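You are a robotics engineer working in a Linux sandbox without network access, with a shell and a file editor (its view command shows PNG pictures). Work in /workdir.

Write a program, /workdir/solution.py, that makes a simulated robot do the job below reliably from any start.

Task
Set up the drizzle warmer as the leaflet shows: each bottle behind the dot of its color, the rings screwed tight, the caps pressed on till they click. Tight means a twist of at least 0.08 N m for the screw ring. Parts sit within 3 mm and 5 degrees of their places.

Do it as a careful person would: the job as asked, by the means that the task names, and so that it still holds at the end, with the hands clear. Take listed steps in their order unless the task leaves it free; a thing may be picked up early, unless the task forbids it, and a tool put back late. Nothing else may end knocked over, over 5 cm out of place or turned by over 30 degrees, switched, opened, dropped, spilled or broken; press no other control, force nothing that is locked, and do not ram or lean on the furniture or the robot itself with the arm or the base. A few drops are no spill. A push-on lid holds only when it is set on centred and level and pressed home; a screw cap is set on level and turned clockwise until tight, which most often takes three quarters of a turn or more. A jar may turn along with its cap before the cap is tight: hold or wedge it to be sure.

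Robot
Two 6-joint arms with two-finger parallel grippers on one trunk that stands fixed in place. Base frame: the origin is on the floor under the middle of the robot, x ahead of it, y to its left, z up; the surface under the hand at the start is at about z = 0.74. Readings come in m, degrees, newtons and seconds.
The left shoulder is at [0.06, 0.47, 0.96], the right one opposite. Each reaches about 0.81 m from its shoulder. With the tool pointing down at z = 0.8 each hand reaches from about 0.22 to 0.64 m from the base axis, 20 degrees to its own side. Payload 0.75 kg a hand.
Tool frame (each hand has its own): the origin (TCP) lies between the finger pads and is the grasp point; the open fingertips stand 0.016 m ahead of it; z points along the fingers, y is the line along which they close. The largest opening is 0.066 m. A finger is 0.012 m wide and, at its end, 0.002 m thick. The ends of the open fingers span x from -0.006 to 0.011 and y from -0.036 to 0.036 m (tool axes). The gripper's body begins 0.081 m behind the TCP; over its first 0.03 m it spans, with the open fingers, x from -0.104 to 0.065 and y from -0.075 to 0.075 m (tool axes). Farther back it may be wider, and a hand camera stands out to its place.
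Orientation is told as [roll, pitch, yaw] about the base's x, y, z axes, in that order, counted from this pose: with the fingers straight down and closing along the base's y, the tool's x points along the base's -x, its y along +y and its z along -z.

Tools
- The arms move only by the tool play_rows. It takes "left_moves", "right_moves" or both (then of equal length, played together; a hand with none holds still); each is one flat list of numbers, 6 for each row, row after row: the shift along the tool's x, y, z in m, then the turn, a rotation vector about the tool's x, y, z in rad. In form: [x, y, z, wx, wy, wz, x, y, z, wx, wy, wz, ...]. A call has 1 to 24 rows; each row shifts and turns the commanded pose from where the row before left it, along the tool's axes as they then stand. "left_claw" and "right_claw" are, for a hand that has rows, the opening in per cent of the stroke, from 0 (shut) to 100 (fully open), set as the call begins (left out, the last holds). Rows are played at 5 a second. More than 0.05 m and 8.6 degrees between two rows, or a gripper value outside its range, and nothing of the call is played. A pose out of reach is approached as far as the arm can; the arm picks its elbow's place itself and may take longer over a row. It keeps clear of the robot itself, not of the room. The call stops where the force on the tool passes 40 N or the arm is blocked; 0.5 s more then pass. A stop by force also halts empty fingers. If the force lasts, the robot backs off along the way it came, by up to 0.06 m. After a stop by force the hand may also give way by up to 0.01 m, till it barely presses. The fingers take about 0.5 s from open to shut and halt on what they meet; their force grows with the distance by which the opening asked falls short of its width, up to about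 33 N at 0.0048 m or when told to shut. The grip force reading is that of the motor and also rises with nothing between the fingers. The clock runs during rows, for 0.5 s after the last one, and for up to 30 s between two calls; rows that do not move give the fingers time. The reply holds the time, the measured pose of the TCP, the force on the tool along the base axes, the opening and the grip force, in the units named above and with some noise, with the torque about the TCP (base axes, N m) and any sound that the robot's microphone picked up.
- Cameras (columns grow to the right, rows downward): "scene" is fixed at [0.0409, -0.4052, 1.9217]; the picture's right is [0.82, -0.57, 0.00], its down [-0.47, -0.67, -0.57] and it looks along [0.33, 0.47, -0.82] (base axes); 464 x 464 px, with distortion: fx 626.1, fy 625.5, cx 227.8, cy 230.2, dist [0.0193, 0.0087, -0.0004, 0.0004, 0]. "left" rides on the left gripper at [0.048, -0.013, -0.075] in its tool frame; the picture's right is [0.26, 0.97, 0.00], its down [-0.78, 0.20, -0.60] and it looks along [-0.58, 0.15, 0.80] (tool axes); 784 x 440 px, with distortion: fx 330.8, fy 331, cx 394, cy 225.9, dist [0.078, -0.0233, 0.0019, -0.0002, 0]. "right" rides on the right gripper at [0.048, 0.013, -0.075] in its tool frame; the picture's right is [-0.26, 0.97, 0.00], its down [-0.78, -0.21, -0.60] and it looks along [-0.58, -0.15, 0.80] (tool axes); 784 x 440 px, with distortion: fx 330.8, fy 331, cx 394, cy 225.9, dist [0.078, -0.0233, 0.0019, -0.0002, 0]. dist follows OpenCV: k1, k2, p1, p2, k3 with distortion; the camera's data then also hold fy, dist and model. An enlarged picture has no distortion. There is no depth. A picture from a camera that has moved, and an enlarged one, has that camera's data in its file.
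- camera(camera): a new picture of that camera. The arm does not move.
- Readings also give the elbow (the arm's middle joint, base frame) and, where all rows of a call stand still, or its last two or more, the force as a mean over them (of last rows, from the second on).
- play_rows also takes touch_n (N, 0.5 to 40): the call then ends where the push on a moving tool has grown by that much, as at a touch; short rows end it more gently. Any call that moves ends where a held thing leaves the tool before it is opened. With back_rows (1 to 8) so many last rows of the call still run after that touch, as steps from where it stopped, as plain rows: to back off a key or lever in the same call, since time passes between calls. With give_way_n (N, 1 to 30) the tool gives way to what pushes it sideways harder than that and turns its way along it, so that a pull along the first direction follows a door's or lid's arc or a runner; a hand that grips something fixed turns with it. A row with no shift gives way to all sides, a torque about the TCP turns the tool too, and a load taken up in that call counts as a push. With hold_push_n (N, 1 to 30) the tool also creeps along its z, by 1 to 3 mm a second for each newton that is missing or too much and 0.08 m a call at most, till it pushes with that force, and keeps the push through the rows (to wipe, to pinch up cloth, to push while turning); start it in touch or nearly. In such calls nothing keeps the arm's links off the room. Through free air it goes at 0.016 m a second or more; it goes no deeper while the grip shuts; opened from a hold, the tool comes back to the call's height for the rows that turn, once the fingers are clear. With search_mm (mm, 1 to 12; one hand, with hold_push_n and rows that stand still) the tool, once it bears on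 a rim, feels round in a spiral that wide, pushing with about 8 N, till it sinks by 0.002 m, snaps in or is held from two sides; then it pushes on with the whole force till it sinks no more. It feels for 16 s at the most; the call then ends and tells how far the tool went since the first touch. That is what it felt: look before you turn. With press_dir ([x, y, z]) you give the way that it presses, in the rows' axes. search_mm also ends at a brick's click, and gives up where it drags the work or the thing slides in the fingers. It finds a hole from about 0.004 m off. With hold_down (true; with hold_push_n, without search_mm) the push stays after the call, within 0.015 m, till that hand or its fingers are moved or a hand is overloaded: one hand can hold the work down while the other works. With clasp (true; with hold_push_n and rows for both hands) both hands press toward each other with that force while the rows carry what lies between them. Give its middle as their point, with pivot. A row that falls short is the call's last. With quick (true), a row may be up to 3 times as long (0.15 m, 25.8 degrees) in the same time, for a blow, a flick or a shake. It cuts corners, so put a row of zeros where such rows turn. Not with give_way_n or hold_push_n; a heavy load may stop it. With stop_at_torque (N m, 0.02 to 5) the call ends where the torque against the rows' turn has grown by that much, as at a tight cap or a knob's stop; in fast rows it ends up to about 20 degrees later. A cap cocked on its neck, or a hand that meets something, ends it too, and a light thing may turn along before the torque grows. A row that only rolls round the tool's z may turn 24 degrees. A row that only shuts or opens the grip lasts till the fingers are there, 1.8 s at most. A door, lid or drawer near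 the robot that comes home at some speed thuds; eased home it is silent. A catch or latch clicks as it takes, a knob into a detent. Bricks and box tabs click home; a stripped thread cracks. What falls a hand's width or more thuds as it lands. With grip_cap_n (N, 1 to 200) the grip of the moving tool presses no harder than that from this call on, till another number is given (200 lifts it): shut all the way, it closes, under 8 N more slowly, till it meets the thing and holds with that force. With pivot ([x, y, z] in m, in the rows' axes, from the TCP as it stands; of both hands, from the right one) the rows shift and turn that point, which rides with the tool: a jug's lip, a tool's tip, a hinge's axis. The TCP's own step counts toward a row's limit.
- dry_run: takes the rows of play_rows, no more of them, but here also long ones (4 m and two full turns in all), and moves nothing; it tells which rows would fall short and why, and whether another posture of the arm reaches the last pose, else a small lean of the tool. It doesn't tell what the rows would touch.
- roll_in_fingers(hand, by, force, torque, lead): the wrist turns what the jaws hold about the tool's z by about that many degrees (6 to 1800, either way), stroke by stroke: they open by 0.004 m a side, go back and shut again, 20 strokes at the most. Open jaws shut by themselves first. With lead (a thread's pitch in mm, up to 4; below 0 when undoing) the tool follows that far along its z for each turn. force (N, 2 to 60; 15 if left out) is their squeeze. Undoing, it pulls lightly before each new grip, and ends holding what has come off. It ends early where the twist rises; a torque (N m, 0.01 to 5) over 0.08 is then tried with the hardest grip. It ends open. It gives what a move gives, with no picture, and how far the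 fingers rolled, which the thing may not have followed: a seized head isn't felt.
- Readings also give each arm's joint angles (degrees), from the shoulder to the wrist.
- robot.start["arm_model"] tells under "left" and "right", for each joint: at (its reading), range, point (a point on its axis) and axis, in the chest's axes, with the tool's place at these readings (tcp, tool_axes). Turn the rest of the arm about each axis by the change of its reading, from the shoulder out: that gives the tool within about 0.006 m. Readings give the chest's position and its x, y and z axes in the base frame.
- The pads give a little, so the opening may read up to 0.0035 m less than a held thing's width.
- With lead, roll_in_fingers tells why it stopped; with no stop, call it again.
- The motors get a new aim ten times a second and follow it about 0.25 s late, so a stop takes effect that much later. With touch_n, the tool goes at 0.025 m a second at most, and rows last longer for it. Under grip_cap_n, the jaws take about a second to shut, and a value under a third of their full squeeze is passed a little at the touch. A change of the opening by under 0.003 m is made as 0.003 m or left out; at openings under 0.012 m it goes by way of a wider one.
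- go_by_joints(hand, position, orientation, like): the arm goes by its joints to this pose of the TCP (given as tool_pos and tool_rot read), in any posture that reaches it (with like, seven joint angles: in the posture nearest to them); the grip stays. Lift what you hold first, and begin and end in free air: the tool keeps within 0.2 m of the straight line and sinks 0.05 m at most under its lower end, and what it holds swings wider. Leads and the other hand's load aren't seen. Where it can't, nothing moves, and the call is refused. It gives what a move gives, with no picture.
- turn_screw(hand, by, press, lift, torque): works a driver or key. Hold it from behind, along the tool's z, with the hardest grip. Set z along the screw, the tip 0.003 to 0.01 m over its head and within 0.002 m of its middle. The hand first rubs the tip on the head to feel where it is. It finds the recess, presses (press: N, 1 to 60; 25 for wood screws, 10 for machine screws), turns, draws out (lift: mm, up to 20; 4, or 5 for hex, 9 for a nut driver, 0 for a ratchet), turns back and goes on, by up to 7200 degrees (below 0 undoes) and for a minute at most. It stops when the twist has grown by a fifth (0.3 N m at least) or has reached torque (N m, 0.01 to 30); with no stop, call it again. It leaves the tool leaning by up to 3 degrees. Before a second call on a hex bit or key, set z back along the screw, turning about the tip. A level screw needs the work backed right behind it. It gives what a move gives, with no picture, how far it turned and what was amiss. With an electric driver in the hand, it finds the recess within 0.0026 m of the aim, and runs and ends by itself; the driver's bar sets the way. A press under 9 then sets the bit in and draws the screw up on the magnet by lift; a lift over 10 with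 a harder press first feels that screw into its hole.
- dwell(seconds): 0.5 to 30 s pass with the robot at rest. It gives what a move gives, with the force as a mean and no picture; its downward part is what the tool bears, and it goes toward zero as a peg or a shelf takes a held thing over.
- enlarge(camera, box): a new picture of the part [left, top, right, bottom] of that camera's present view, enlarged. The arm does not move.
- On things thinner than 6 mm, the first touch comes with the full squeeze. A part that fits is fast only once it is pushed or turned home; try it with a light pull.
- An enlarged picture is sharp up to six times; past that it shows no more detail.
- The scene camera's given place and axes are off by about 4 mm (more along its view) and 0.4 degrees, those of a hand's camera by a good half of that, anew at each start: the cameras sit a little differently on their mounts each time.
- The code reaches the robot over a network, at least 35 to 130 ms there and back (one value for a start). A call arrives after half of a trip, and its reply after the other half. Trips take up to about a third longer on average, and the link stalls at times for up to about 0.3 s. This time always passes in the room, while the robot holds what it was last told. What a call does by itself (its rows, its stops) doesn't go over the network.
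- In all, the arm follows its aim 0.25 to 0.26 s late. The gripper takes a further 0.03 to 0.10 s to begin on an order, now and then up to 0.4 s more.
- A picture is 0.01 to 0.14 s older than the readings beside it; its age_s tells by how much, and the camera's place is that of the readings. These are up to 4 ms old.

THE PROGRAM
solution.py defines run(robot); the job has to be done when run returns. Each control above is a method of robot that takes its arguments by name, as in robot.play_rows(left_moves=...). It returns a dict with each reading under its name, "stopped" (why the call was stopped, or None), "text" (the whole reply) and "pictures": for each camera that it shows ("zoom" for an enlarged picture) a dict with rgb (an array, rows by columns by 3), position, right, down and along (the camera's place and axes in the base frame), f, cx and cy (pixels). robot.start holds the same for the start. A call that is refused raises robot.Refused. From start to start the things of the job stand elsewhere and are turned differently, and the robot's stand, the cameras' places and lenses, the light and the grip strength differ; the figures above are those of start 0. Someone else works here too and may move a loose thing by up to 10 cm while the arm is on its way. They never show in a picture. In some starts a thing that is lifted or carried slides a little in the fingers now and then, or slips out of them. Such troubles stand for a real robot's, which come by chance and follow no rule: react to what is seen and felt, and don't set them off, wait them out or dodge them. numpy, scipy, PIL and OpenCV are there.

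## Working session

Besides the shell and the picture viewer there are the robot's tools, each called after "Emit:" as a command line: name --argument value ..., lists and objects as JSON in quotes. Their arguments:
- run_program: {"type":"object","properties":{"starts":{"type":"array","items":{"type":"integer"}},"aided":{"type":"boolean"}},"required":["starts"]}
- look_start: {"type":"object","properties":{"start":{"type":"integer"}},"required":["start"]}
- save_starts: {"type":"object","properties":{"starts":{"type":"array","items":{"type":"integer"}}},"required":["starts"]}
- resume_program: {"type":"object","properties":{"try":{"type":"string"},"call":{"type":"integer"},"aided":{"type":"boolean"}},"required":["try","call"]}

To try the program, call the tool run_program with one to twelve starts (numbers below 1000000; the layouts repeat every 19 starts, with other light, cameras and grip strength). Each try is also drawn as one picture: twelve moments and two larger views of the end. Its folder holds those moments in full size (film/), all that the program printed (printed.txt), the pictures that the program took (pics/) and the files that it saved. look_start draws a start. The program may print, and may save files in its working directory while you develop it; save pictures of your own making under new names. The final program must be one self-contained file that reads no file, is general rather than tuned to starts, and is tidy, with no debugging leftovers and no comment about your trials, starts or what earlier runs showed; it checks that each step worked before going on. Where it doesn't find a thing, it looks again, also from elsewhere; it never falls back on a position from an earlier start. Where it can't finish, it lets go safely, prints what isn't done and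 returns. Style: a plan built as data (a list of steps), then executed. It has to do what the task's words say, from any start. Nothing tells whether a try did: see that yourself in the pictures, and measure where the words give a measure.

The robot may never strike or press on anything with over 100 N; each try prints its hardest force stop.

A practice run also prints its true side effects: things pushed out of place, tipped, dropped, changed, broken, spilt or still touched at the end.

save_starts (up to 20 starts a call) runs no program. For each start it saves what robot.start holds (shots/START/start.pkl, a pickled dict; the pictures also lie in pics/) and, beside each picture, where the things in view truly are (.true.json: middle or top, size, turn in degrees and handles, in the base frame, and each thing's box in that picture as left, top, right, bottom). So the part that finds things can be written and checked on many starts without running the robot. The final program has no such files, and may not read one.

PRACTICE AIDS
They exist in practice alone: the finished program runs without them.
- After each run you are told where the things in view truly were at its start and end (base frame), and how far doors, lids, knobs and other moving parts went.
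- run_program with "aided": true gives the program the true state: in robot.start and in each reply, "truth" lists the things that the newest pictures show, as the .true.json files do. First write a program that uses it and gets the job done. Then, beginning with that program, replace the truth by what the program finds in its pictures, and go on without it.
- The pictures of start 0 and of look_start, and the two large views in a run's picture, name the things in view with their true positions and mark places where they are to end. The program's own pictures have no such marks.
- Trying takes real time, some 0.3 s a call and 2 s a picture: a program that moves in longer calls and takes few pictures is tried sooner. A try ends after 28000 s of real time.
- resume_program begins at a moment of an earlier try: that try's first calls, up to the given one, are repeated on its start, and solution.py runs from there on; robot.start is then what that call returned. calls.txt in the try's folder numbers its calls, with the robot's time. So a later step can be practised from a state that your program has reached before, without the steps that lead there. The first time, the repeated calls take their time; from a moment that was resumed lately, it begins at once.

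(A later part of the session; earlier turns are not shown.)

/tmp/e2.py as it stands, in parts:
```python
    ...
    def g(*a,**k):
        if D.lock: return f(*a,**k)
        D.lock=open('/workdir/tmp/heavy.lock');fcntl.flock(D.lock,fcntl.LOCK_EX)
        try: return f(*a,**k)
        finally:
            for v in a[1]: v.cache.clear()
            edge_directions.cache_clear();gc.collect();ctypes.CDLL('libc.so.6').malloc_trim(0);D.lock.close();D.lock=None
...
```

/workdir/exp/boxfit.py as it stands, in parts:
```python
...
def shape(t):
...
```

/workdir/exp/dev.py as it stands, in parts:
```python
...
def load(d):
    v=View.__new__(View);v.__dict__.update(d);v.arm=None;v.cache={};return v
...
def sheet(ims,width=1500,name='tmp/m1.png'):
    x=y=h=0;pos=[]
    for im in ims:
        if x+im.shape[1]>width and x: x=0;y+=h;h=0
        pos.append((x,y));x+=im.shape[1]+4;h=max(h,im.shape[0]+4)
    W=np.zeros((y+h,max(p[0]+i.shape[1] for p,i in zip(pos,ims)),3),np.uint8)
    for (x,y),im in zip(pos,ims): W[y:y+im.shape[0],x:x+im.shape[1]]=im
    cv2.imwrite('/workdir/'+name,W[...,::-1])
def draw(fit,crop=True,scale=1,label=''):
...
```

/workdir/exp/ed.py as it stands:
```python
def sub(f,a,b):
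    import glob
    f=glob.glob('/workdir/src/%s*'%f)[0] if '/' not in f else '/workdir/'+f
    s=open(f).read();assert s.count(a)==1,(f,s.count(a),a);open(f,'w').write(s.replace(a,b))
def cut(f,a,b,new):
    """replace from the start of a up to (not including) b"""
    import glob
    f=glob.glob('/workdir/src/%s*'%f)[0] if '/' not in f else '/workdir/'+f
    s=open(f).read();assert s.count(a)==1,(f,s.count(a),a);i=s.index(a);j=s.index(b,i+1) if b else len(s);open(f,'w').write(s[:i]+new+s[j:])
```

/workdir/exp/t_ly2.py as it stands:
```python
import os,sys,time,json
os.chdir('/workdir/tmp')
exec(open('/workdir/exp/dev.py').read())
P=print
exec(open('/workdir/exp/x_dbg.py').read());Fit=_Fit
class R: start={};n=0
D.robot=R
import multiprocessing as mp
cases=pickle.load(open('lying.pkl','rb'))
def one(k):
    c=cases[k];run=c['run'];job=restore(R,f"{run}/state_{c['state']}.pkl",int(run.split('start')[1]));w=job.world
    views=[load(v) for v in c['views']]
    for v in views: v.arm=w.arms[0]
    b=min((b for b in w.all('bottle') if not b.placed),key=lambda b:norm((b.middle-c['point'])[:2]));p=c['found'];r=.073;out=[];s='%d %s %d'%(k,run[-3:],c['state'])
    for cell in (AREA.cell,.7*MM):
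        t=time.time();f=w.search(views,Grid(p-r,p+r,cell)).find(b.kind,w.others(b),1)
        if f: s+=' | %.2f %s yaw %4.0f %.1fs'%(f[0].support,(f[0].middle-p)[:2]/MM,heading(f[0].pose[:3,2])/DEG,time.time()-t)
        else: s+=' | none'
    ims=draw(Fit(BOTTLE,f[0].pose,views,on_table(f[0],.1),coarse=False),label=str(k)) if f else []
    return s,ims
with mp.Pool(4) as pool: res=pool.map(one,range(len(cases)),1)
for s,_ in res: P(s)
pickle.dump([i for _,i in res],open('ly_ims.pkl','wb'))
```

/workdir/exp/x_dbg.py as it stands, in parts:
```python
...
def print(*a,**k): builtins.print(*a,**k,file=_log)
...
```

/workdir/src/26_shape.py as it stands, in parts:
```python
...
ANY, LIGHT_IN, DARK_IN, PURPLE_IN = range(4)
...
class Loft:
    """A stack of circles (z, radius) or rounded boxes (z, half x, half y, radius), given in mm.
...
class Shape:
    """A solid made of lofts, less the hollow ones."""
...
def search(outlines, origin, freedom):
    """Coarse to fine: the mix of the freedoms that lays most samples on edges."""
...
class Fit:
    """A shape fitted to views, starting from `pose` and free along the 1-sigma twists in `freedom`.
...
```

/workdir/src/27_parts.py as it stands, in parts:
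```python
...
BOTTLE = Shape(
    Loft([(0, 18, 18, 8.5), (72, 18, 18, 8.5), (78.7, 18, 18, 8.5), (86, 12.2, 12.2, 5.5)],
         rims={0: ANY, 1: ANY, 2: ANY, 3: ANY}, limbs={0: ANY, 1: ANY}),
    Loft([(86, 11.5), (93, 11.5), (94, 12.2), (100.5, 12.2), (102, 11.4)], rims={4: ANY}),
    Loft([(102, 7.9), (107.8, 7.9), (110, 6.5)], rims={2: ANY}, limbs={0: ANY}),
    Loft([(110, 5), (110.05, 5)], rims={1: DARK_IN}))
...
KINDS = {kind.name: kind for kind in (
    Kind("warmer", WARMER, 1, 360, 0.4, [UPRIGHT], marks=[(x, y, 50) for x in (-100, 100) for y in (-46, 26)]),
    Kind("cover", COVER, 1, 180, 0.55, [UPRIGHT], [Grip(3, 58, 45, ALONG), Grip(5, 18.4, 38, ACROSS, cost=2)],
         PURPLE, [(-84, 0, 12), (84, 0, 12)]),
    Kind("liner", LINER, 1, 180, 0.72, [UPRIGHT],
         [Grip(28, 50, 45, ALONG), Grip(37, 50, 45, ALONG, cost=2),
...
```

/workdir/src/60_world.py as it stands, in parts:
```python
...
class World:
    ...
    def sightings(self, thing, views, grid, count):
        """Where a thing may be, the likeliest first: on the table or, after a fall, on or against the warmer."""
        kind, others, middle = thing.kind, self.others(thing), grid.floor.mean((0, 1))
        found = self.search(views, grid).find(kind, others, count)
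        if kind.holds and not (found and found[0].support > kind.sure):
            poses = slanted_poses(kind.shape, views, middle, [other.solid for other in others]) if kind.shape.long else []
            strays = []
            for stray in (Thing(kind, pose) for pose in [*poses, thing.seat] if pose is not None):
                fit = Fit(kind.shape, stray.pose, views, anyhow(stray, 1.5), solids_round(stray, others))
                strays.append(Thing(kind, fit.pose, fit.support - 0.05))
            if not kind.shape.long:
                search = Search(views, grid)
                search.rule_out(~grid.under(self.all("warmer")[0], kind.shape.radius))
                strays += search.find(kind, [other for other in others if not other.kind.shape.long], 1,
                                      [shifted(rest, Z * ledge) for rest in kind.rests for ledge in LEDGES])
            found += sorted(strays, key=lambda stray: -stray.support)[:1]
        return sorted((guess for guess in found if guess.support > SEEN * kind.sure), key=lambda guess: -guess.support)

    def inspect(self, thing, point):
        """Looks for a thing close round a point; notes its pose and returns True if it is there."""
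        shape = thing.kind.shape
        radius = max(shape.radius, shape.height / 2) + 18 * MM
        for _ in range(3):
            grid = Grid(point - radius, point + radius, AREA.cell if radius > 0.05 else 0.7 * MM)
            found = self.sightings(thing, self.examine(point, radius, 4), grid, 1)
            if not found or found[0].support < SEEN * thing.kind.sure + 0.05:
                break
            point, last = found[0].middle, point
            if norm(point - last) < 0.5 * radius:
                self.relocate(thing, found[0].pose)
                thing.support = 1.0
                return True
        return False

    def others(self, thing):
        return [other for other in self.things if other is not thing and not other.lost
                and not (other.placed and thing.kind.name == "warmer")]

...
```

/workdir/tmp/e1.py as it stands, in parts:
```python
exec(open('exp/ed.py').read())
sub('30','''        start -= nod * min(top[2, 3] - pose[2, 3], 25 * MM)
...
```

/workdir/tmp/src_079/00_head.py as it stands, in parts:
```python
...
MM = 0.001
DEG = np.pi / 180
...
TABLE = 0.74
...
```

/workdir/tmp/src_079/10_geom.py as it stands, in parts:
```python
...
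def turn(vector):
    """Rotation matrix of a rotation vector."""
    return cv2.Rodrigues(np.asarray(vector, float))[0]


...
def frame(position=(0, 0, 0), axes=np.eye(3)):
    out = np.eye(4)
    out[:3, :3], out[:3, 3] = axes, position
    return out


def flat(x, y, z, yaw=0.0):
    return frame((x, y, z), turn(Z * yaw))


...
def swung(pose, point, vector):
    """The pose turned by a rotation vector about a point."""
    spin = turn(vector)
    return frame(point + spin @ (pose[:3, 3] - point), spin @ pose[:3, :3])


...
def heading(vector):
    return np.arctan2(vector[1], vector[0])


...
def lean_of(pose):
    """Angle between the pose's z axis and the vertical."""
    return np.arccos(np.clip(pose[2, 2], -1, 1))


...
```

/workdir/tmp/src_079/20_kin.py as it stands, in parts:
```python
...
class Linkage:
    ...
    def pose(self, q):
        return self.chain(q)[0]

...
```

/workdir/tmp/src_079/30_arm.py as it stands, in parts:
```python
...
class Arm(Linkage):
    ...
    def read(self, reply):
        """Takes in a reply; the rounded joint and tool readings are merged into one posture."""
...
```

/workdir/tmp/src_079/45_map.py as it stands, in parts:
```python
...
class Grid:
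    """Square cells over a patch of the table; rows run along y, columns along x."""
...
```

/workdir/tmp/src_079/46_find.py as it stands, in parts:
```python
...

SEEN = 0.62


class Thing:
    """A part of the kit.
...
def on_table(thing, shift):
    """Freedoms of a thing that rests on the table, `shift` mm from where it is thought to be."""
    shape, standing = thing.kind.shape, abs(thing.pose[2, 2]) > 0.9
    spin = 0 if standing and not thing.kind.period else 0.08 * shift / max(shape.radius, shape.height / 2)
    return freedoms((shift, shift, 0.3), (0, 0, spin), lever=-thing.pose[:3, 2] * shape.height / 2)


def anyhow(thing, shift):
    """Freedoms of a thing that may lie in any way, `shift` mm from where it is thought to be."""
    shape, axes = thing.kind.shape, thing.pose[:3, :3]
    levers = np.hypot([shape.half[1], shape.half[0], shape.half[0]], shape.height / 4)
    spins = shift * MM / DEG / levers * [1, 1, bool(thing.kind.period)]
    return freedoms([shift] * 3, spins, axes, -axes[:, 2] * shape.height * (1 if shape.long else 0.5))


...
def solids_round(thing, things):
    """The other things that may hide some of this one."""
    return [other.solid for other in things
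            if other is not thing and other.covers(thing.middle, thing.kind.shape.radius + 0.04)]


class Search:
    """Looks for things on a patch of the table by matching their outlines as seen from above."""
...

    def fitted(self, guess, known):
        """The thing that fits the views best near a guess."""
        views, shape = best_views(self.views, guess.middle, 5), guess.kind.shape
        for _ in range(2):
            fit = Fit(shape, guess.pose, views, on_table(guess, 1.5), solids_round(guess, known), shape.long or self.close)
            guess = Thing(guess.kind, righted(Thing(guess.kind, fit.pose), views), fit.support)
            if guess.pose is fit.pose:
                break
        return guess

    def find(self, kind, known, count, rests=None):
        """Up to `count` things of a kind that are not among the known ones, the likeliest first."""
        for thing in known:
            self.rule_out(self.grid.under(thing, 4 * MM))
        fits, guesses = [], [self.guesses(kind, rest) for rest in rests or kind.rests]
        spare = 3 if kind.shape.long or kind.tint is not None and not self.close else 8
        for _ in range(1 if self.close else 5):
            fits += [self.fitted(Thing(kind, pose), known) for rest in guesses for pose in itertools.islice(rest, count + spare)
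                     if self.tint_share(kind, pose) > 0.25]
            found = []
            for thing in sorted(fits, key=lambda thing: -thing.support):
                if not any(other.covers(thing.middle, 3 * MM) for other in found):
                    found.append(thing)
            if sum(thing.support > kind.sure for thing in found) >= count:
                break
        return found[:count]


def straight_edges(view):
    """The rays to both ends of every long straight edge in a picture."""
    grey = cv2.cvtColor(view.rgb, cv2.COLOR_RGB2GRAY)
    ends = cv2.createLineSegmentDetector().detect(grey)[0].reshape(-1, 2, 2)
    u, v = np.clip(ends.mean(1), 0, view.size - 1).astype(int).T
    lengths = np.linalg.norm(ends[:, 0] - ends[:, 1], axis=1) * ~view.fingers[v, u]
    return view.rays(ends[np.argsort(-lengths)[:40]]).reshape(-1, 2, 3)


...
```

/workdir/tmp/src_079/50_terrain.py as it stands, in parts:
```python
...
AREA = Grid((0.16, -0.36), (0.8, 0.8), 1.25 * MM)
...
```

View /workdir/tmp/m1.png

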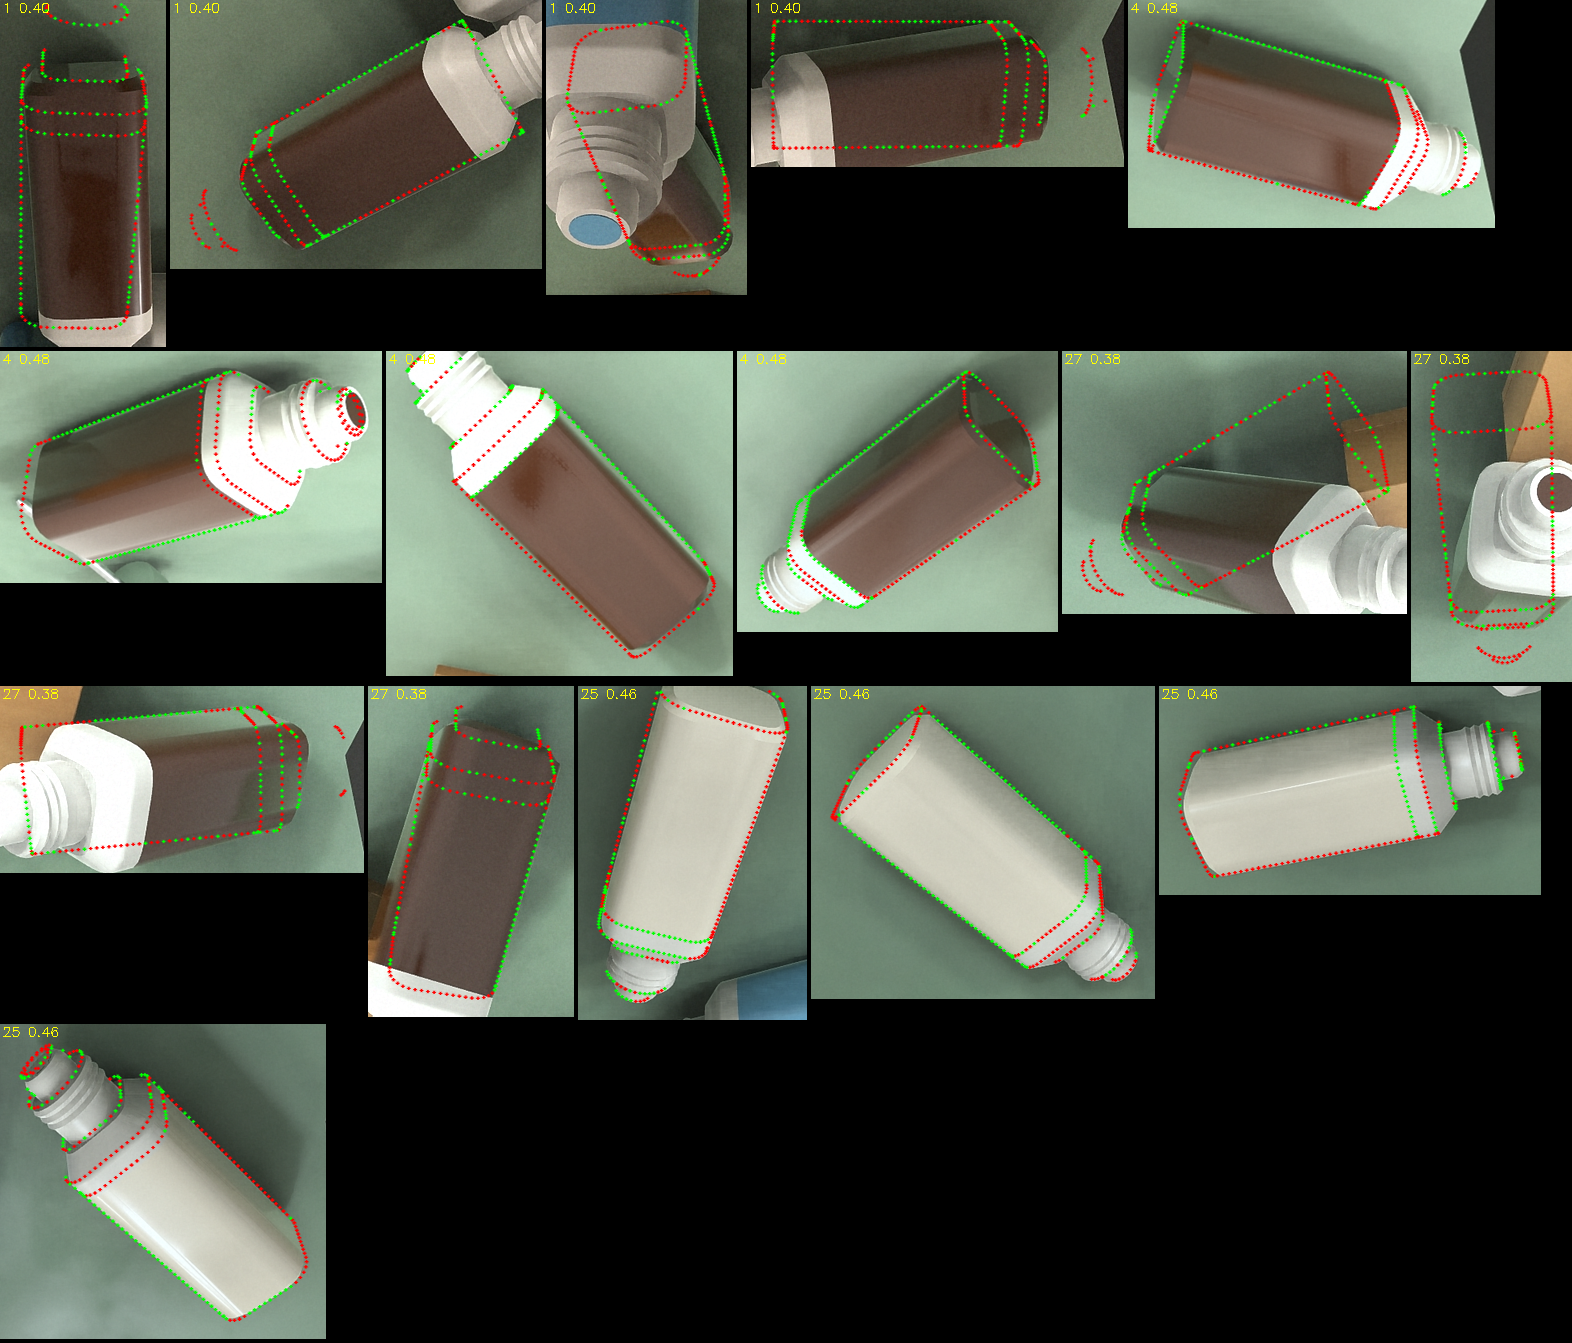

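```bash
cd /workdir && sed -n 1,108p src/26*.py && python - <<'EOF'
exec(open('/workdir/exp/dev.py').read())
cases=pickle.load(open('tmp/lying.pkl','rb'))
rest=KINDS['bottle'].rests[1]
def model(h,r,c,rims):
    return Shape(Loft([(0, r, r, c), (h, 18, 18, 8.5), (72, 18, 18, 8.5), (78.7, 18, 18, 8.5), (86, 12.2, 12.2, 5.5)],rims={k:ANY for k in rims}, limbs={1: ANY, 2: ANY}),*BOTTLE.lofts[1:])
starts={}
for k,off,yaw in((15,(-.2,-2.3),-161),(44,(.1,1.9),-25),(14,(-1,-1.6),-120),(31,(24.7,-7.7),-21),(4,(-21.2,-32.8),-124),(25,(-1.3,3.5),103),(12,(-.8,-2.2),-88)):
    c=cases[k];views=[load(v) for v in c['views']];t=Thing(KINDS['bottle'],flat(*(c['found'][:2]+np.array(off)*MM),TABLE,yaw*DEG)@rest)
    starts[k]=[(v,Fit(BOTTLE,t.pose,[v],on_table(t,2)).pose) for v in views]
for name,m in [('old',BOTTLE)]+[((h,r,c,rims),model(h,r,c,rims)) for h,r,c in((2,16,6.5),(3,15,6.5),(3,16,7.5),(4,15.5,7),(5,15.5,7)) for rims in((0,2,3,4),(0,1,2,3,4))]:
    print(name,np.array([np.mean([Fit(m,p,[v],on_table(Thing(KINDS['bottle'],p),.5),coarse=False).support for v,p in s]) for s in starts.values()]))
EOF
```

```text
# ---------------------------------------------------------------------------------------------
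# Shapes, and fitting their outlines to pictures
# ---------------------------------------------------------------------------------------------

# How the colour changes across an edge, going outward; ANY takes every change.
ANY, LIGHT_IN, DARK_IN, PURPLE_IN = range(4)
CUES = unit(np.array([[0, 0, 0], [-1, -1, -1], [1, 1, 1], [-1, 2, -1.0]])).astype(np.float32)
BINS = 16
AROUND = (np.arange(97) + 0.5) * 2 * np.pi / 96
MARCH = np.cumsum(0.6 * MM * 1.13 ** np.arange(28))


class Loft:
    """A stack of circles (z, radius) or rounded boxes (z, half x, half y, radius), given in mm.

    `rims` and `limbs` name the levels and the side bands whose edges show, each with its cue.
    """

    def __init__(self, levels, at=(0, 0), hollow=False, rims=None, limbs=None):
        rows = [row if len(row) == 4 else (row[0], row[1], row[1], row[1]) for row in levels]
        self.levels, self.at = np.array(rows, float) * MM, np.array([*at, 0.0]) * MM
        self.hollow, self.rims, self.limbs = hollow, rims or {}, limbs or {}

    def raised(self, height):
        loft = copy.copy(self)
        loft.levels = self.levels + [height, 0, 0, 0]
        return loft

    def rim(self, level, angles):
        """Points of a level whose outward directions have these angles."""
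        z, half_x, half_y, radius = self.levels[level]
        out = np.c_[np.cos(angles), np.sin(angles), np.zeros(len(angles))]
        return self.at + np.sign(out) * [half_x - radius, half_y - radius, 0] + out * radius + Z * z, out

    def surface(self, spacing):
        """Points all over the side walls."""
        z = self.levels[:, 0]
        heights = np.unique(np.r_[z, np.arange(z[0], z[-1], 2 * spacing)])
        rims = np.array([self.evenly(level, spacing, self.levels[:, 1:3].max(0).sum() * 4)[0] for level in range(len(z))])
        return np.array([[np.interp(heights, z, column) for column in line.T] for line in rims.transpose(1, 0, 2)]
                        ).transpose(0, 2, 1).reshape(-1, 3)

    def evenly(self, level, spacing, length=None):
        """Evenly spaced points round a level, and their outward directions."""
        points, out = self.rim(level, AROUND)
        way = np.r_[0, np.cumsum(np.linalg.norm(np.diff(points, axis=0), axis=1))]
        stops = np.linspace(0, way[-1], max(12, int((length or way[-1]) / spacing)), endpoint=False)
        points, out = (np.stack([np.interp(stops, way, c) for c in a.T], 1) for a in (points, out))
        return points, unit(out)

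    def contains(self, points, slack):
        """Whether points lie more than `slack` inside the side walls."""
        local, z = points - self.at, self.levels[:, 0]
        half_x, half_y, radius = (np.interp(local[..., 2], z, self.levels[:, k]) for k in (1, 2, 3))
        dx, dy = abs(local[..., 0]) - half_x + radius, abs(local[..., 1]) - half_y + radius
        gap = np.hypot(np.maximum(dx, 0), np.maximum(dy, 0)) + np.minimum(np.maximum(dx, dy), 0) - radius
        return (gap < -slack) & (local[..., 2] > z[0] + slack) & (local[..., 2] < z[-1] - slack)

    def edges(self, eye, spacing):
        """Samples of the edges seen from `eye`, as (points, tangents, outward directions, cue)."""
        for level, cue in self.rims.items():
            points, out = self.evenly(level, spacing)
            yield points, np.cross(Z, out), out, cue
        for band, cue in self.limbs.items():
            (low, out), (high, _) = self.rim(band, AROUND), self.rim(band + 1, AROUND)
            facing = (np.cross(np.cross(Z, out), high - low) * (eye - low)).sum(1)
            for k in np.nonzero(facing[:-1] * facing[1:] < 0)[0]:
                share = facing[k] / (facing[k] - facing[k + 1])
                angle = AROUND[k:k + 1] + share * (AROUND[1] - AROUND[0])
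                (start, normal), (end, _) = self.rim(band, angle), self.rim(band + 1, angle)
                yield (*line_samples(start[0], end[0], normal[0], spacing), cue)


def line_samples(start, end, outward, spacing):
    count = max(2, int(norm(end - start) / spacing))
    points = start + (np.arange(count)[:, None] + 0.5) / count * (end - start)
    return points, np.tile(unit(end - start), (count, 1)), np.tile(outward, (count, 1))


class Shape:
    """A solid made of lofts, less the hollow ones."""

    def __init__(self, *lofts):
        self.lofts = lofts
        solid = [loft for loft in lofts if not loft.hollow]
        self.height = max(loft.levels[:, 0].max() for loft in solid)
        self.half = np.max([loft.levels[:, 1:3].max(0) + abs(loft.at[:2]) for loft in solid], axis=0)
        self.radius = max(norm(self.half - solid[0].levels[0, 3]) + solid[0].levels[0, 3], self.half.max())
        self.long = self.radius > 0.1
        self.surface = np.vstack([loft.surface(2.5 * MM) for loft in solid])

    def contains(self, points, slack=0.15 * MM):
        inside = np.any([loft.contains(points, slack) for loft in self.lofts if not loft.hollow], axis=0)
        for loft in self.lofts:
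            if loft.hollow:
                inside &= ~loft.contains(points, -slack)
        return inside

    def hides(self, points, eye, slack=0.15 * MM):
        """Whether the solid stands between points and the eye (both in its own frame)."""
        ways = unit(eye - points)
        reach = norm([self.radius, self.height / 2])
        first = np.maximum(((Z * self.height / 2 - points) * ways).sum(1) - reach, 0)
        steps = np.r_[MARCH, np.linspace(0, 2 * reach, 30)[1:]]
        return self.contains(points[:, None] + ways[:, None] * (first[:, None] + steps)[..., None], slack).any(1)

    def edges(self, eye, spacing):
        return [edge for loft in self.lofts for edge in loft.edges(eye, spacing)]
old [ 0.66  0.68  0.72  0.74  0.61  0.72  0.73]
(2, 16, 6.5, (0, 2, 3, 4)) [ 0.74  0.74  0.76  0.78  0.67  0.76  0.78]
(2, 16, 6.5, (0, 1, 2, 3, 4)) [ 0.70  0.70  0.74  0.72  0.63  0.73  0.77]
(3, 15, 6.5, (0, 2, 3, 4)) [ 0.75  0.77  0.77  0.81  0.67  0.73  0.79]
(3, 15, 6.5, (0, 1, 2, 3, 4)) [ 0.72  0.74  0.76  0.77  0.65  0.68  0.78]
(3, 16, 7.5, (0, 2, 3, 4)) [ 0.74  0.76  0.77  0.78  0.67  0.76  0.79]
(3, 16, 7.5, (0, 1, 2, 3, 4)) [ 0.71  0.73  0.76  0.75  0.65  0.71  0.79]
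(4, 15.5, 7, (0, 2, 3, 4)) [ 0.69  0.78  0.79  0.81  0.69  0.73  0.80]
(4, 15.5, 7, (0, 1, 2, 3, 4)) [ 0.66  0.73  0.73  0.74  0.63  0.67  0.75]
(5, 15.5, 7, (0, 2, 3, 4)) [ 0.69  0.78  0.79  0.80  0.69  0.73  0.81]
(5, 15.5, 7, (0, 1, 2, 3, 4)) [ 0.65  0.73  0.73  0.73  0.64  0.68  0.75]
```

```bash
cd /workdir && python - <<'EOF'
exec(open('exp/ed.py').read())
sub('46','''    def fitted(self, guess, known):
        """The thing that fits the views best near a guess."""''','''    def fitted(self, guess, known, shift=1.5):
        """The thing that fits the views best near a guess."""''')
sub('46','on_table(guess, 1.5), solids_round','on_table(guess, shift), solids_round')
sub('46','''    def find(self, kind, known, count, rests=None):''','''    def either_way(self, thing, known):
        """The body of a lying bottle fits end for end as well; returns the likelier of the two."""
        if thing.kind.name != "bottle" or lean_of(thing.pose) < 45 * DEG:
            return thing
        twin = self.fitted(Thing(thing.kind, thing.pose @ frame(Z * BODY_LENGTH, turn(X * np.pi))), known, 5)
        return max(thing, self.fitted(twin, known), key=lambda guess: guess.support)

    def find(self, kind, known, count, rests=None):''')
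sub('46','''        return found[:count]''','''        return [self.either_way(thing, known) for thing in found[:count]]''')
sub('46','SEEN = 0.62\n','SEEN = 0.62\nBODY_LENGTH = 76 * MM\n')
sub('60','AREA.cell if radius > 0.05 else 0.7 * MM','AREA.cell if shape.long else 0.7 * MM')
s=open('exp/t_ly2.py').read().replace('for cell in (AREA.cell,.7*MM)','for cell in (.7*MM,)').replace('range(len(cases))','eval(sys.argv[1])').replace('Pool(4)','Pool(2)')
open('exp/t_ly2.py','w').write(s)
EOF
time python exp/t_ly2.py "[1,4,27,5,7,8,23,25,28,36,45,34]"; ls exp | tr '\n' ' '; grep -n "thermo" runs/083_start407/log.txt | head -40 | cut -c1-150
```

```text
1 399 381 | 0.42 [-26.0   2.4] yaw  178 11.5s
4 400 350 | 0.48 [-21.2 -32.8] yaw -124 10.5s
27 413 359 | 0.39 [-1.0  0.3] yaw  108 10.2s
5 400 409 | 0.46 [-0.4 -0.4] yaw   -4 10.2s
7 400 554 | 0.49 [-2.0 -0.9] yaw   -3 9.7s
8 400 729 | 0.49 [-0.4 -0.6] yaw   -3 9.6s
23 412 326 | 0.47 [  7.9 -12.0] yaw  121 10.9s
25 412 501 | 0.45 [-1.3  3.5] yaw  103 10.2s
28 413 418 | 0.48 [-1.5  0.5] yaw -102 10.1s
36 570 853 | 0.52 [-38.4   1.4] yaw -179 11.0s
45 588 332 | 0.50 [-1.6  0.8] yaw  -29 11.3s
34 570 578 | 0.50 [-0.2  0.4] yaw  179 10.4s
ba.py base.py boxfit.py cal0.py calall.py crop.py design.py dev.py ed.py f1.py f2.py f3.py h1.py h2.py h3.py h4.py h5.py h6.py hough.py kit.py lay.py lay2.py m1.py m2.py m_pics.py mk_lying.py model.py mount.py noise.py odd.py pl.sh plan_all.sh probe.py quant.py refit.py sh.py sheet.py st_top.py st_top2.py stat.py sum.sh t3.py t_572.py t_572b.py t_572c.py t_all.py t_cal.py t_cal2.py t_cap.py t_cap2.py t_clut.py t_find.py t_hard.py t_l2.py t_lin.py t_lin2.py t_lin3.py t_lin4.py t_lin5.py t_ly2.py t_lying.py t_map.py t_mem.py t_n32.py t_nod.py t_plan.py t_push.py t_ring136.py t_roll.py t_row.py t_s2.py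 t_slant2.py t_small.py t_state.py t_stray.py t_sv.py t_th.py t_th2.py t_width.py x_dbg.py x_geo.py x_lin.py x_mot.py x_noz.py x_q.py x_r.py x_ring.py x_short.py x_stale.py x_survey.py x_v.py 6:    find thermometer [(0.41, 79)]
7:    find thermometer []
8:  inspect thermometer [ 272.6  619.5  748.9] False [ 272.6  619.5  748.9] lean 79
9:    find thermometer [(0.47, 79), (0.43, 79), (0.33, 79)]
10:    find thermometer []
11:    find thermometer [(0.41, 79)]
12:    find thermometer []
13:  inspect thermometer [ 272.7  619.2  748.8] False [ 272.6  619.5  748.9] lean 79
14:    find thermometer [(0.27, 79)]
15:    find thermometer []
16:  inspect thermometer [ 224.8  491.5  748.9] False [ 272.6  619.5  748.9] lean 79
17:    find thermometer [(0.41, 79)]
18:    find thermometer []
19:  inspect thermometer [ 272.8  619.5  748.8] False [ 272.6  619.5  748.9] lean 79
20:    find thermometer [(0.37, 79)]
21:    find thermometer []
22:  inspect thermometer [224.3 -42.1 748.8] False [ 272.6  619.5  748.9] lean 79
23:    find thermometer [(0.32, 79)]
24:    find thermometer []
25:  inspect thermometer [ 224.3   42.9  748.9] False [ 272.6  619.5  748.9] lean 79
26:look over the table: a thermometer is nowhere to be seen
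31:    find thermometer [(0.46, 79)]
32:    find thermometer []
33:  inspect thermometer [ 272.6  619.3  748.8] True [ 274.2  618.6  748.8] lean 79
real	1m6.241s
user	2m7.137s
sys	0m1.891s
```

```bash
cd /workdir && python - <<'EOF'
exec(open('/workdir/exp/dev.py').read())
cases=pickle.load(open('tmp/lying.pkl','rb'))
K=KINDS['bottle'];rest=K.rests[1];ims=[]
def model(h,r,c,rims):
    return Shape(Loft([(0, r, r, c), (h, 18, 18, 8.5), (72, 18, 18, 8.5), (78.7, 18, 18, 8.5), (86, 12.2, 12.2, 5.5)],rims={k:ANY for k in rims}, limbs={1: ANY, 2: ANY}),*BOTTLE.lofts[1:])
M=model(3,15.5,8.5,(0,1,2,3,4))
for k,off,yaw in((27,(-1,.3),108),(1,(.2,1.1),-2)):
    c=cases[k];views=[load(v) for v in c['views']];t=Thing(K,flat(*(c['found'][:2]+np.array(off)*MM),TABLE,yaw*DEG)@rest)
    for L in (70,76,82):
      for sh in (2,5,10):
        tw=Thing(K,t.pose@frame(Z*L*MM,turn(X*np.pi)))
        f=Fit(BOTTLE,tw.pose,views,on_table(tw,sh));g=Fit(M,f.pose,views,on_table(tw,1));print(k,L,sh,'%.2f %.2f'%(f.support,g.support),(Thing(K,f.pose).middle-c['found'])/MM,heading(f.pose[:3,2])/DEG)
    ims+=draw(f,False)
sheet([cv2.resize(i,None,fx=.55,fy=.55,interpolation=cv2.INTER_AREA) for i in ims],1760)
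EOF
```

```text
27 70 2 0.34 0.34 [ 11.67 -37.58  -0.01] -71.24987890227311
27 70 5 0.37 0.36 [  9.40 -30.82   0.03] -71.22838234141467
27 70 10 0.36 0.35 [  9.54 -31.03   0.01] -71.59076688443325
27 76 2 0.37 0.36 [  9.41 -30.88   0.04] -71.19539159873952
27 76 5 0.37 0.36 [  9.42 -30.51  -0.04] -71.01541230989163
27 76 10 0.36 0.36 [  9.35 -30.34  -0.03] -71.68813129751337
27 82 2 0.36 0.37 [  8.17 -27.15   0.02] -71.27515618223917
27 82 5 0.36 0.36 [  9.26 -30.06   0.01] -71.74972369854169
27 82 10 0.37 0.36 [  9.34 -30.45  -0.04] -71.10782486919045
1 70 2 0.40 0.40 [-39.44   2.51   0.02] 177.18508383313585
1 70 5 0.40 0.41 [-26.21   2.39   0.03] 177.98141700016592
1 70 10 0.40 0.42 [-26.10   2.41   0.01] 178.0518246312209
1 76 2 0.40 0.40 [-33.23   2.52   0.08] 177.64706903581805
1 76 5 0.40 0.42 [-26.09   2.24  -0.00] 178.32741955030795
1 76 10 0.40 0.40 [-26.15   2.18  -0.01] 178.40414010866795
1 82 2 0.40 0.41 [-26.07   2.37   0.01] 178.03314294796695
1 82 5 0.40 0.42 [-26.00   2.37   0.00] 178.07713730679012
1 82 10 0.40 0.42 [-26.11   2.42   0.02] 178.03989523586586
```

View /workdir/tmp/m1.png

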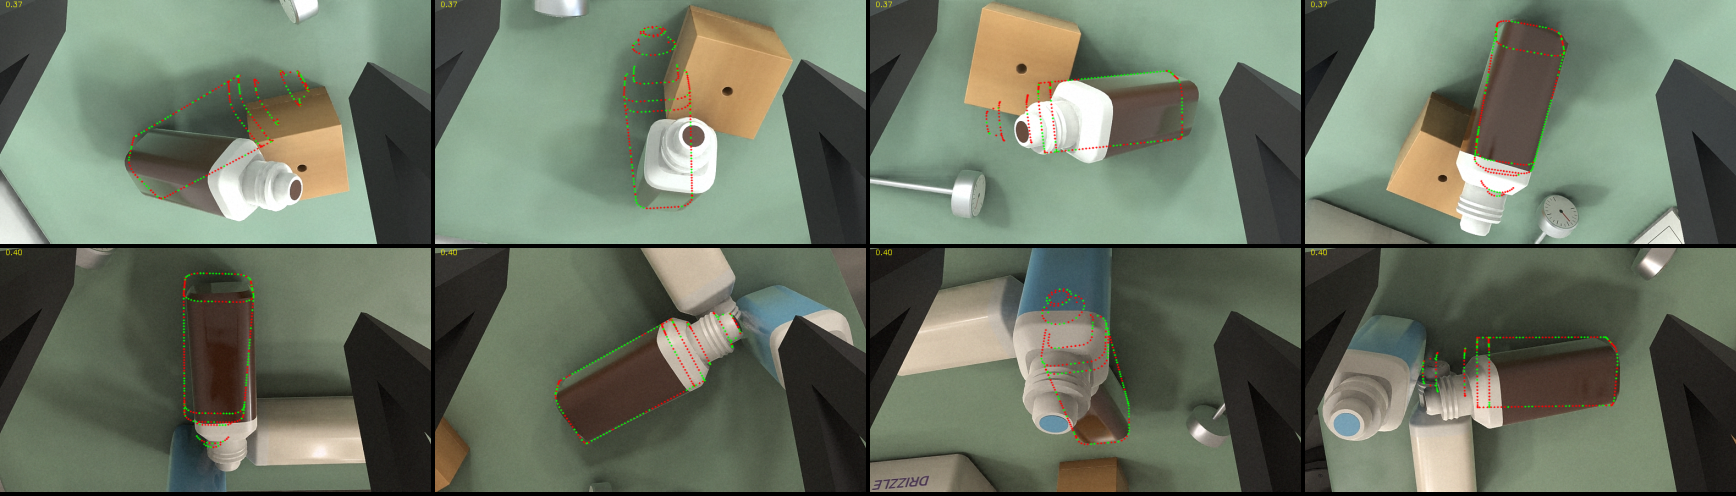

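```bash
cd /workdir && cp tmp/src_079/46_find.py /tmp/46_old.py && diff /tmp/46_old.py src/46_find.py | head -40; cp /tmp/46_old.py src/46_find.py && python - <<'EOF'
exec(open('exp/ed.py').read())
sub('46','''def straight_edges(view):''','''def propped_poses(pose):
    """Poses of a bottle that seems to lie like this, either way round, but rests with its neck on something."""
    twins = pose, pose @ frame(Z * BODY_LENGTH, turn(X * np.pi))
    return [swung(twin, np.r_[twin[:2, 3], TABLE], np.cross(twin[:3, 2], Z) * tilt * DEG)
            for twin in twins for tilt in range(10, 61, 10) if lean_of(pose) > 45 * DEG]


def straight_edges(view):''')
sub('46','SEEN = 0.62\n','SEEN = 0.62\nBODY_LENGTH = 76 * MM\n')
sub('60','''            strays = []
            for stray in (Thing(kind, pose) for pose in [*poses, thing.seat] if pose is not None):
                fit = Fit(kind.shape, stray.pose, views, anyhow(stray, 1.5), solids_round(stray, others))
''','''            if kind.shape is BOTTLE and found:
                poses = [Fit(BOTTLE, pose, views, anyhow(Thing(kind, pose), 3.5)).pose for pose in propped_poses(found[0].pose)]
            strays = []
            for stray in (Thing(kind, pose) for pose in [*poses, thing.seat] if pose is not None):
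                fit = Fit(kind.shape, stray.pose, views, anyhow(stray, 1.5), solids_round(stray, others))
''')
s=open('exp/t_ly2.py').read().replace('f=w.search(views,Grid(p-r,p+r,cell)).find(b.kind,w.others(b),1)','f=w.sightings(b,views,Grid(p-r,p+r,cell),1);s+=str([(round(x.support,2),round(lean_of(x.pose)/DEG)) for x in f])')
s+="sheet([im for _,i in res for im in i][:8],1700)\n"
open('exp/t_ly2.py','w').write(s)
EOF
time python exp/t_ly2.py "[1,27]"; python - <<'EOF'
import os,sys,time,json
os.chdir('/workdir/tmp')
exec(open('/workdir/exp/dev.py').read())
import types
for n,p in((114,(.2726,.6195)),(161,(.2726,.6195)),(181,(.2248,.4915)),(273,(.2726,.6195)),(295,(.2243,-.042)),(315,(.2243,.043))):
    d=pickle.load(open(f'/workdir/runs/083_start407/inspect_{n}.pkl','rb'));views=[load(v) for v in d['views']]
    for v in views: v.arm=types.SimpleNamespace(table_tint=v.tint)
    p=np.r_[p,TABLE];r=.058
    for cell in(AREA.cell,.7*MM):
        f=Search(views,Grid(p-r,p+r,cell)).find(KINDS['thermometer'],[],1);print(n,cell,[(round(x.support,2),x.middle/MM) for x in f])
EOF
```

```text
7a8
> BODY_LENGTH = 76 * MM
160c161
<     def fitted(self, guess, known):
---
>     def fitted(self, guess, known, shift=1.5):
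164c165
<             fit = Fit(shape, guess.pose, views, on_table(guess, 1.5), solids_round(guess, known), shape.long or self.close)
---
>             fit = Fit(shape, guess.pose, views, on_table(guess, shift), solids_round(guess, known), shape.long or self.close)
169a171,177
>     def either_way(self, thing, known):
>         """The body of a lying bottle fits end for end as well; returns the likelier of the two."""
>         if thing.kind.name != "bottle" or lean_of(thing.pose) < 45 * DEG:
>             return thing
>         twin = self.fitted(Thing(thing.kind, thing.pose @ frame(Z * BODY_LENGTH, turn(X * np.pi))), known, 5)
>         return max(thing, self.fitted(twin, known), key=lambda guess: guess.support)
> 
185c193
<         return found[:count]
---
>         return [self.either_way(thing, known) for thing in found[:count]]
1 399 381[(0.51, 75), (0.4, 90)] | 0.51 [-25.9  -1.4] yaw -178 22.0s
27 413 359[(0.52, 53), (0.39, 90)] | 0.52 [ -1.5 -20.6] yaw  -82 19.8s
114 0.00125 [(0.41, array([ 274.56,  618.96,  748.86]))]
114 0.0007 [(0.48, array([ 273.64,  619.14,  748.65]))]
161 0.00125 [(0.41, array([ 274.43,  619.02,  748.83]))]
161 0.0007 [(0.47, array([ 273.61,  619.22,  748.70]))]
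181 0.00125 [(0.3, array([ 194.28,  460.85,  748.90]))]
181 0.0007 [(0.26, array([ 222.19,  454.76,  748.84]))]
273 0.00125 [(0.41, array([ 274.41,  618.96,  748.87]))]
273 0.0007 [(0.5, array([ 273.61,  619.09,  748.73]))]
295 0.00125 [(0.41, array([206.44, -90.15, 748.74]))]
295 0.0007 [(0.42, array([200.25, -78.55, 748.77]))]
315 0.00125 [(0.36, array([ 200.98,   92.46,  748.80]))]
315 0.0007 [(0.29, array([ 220.30,   17.18,  748.81]))]
real	0m23.999s
user	0m42.842s
sys	0m1.002s
```

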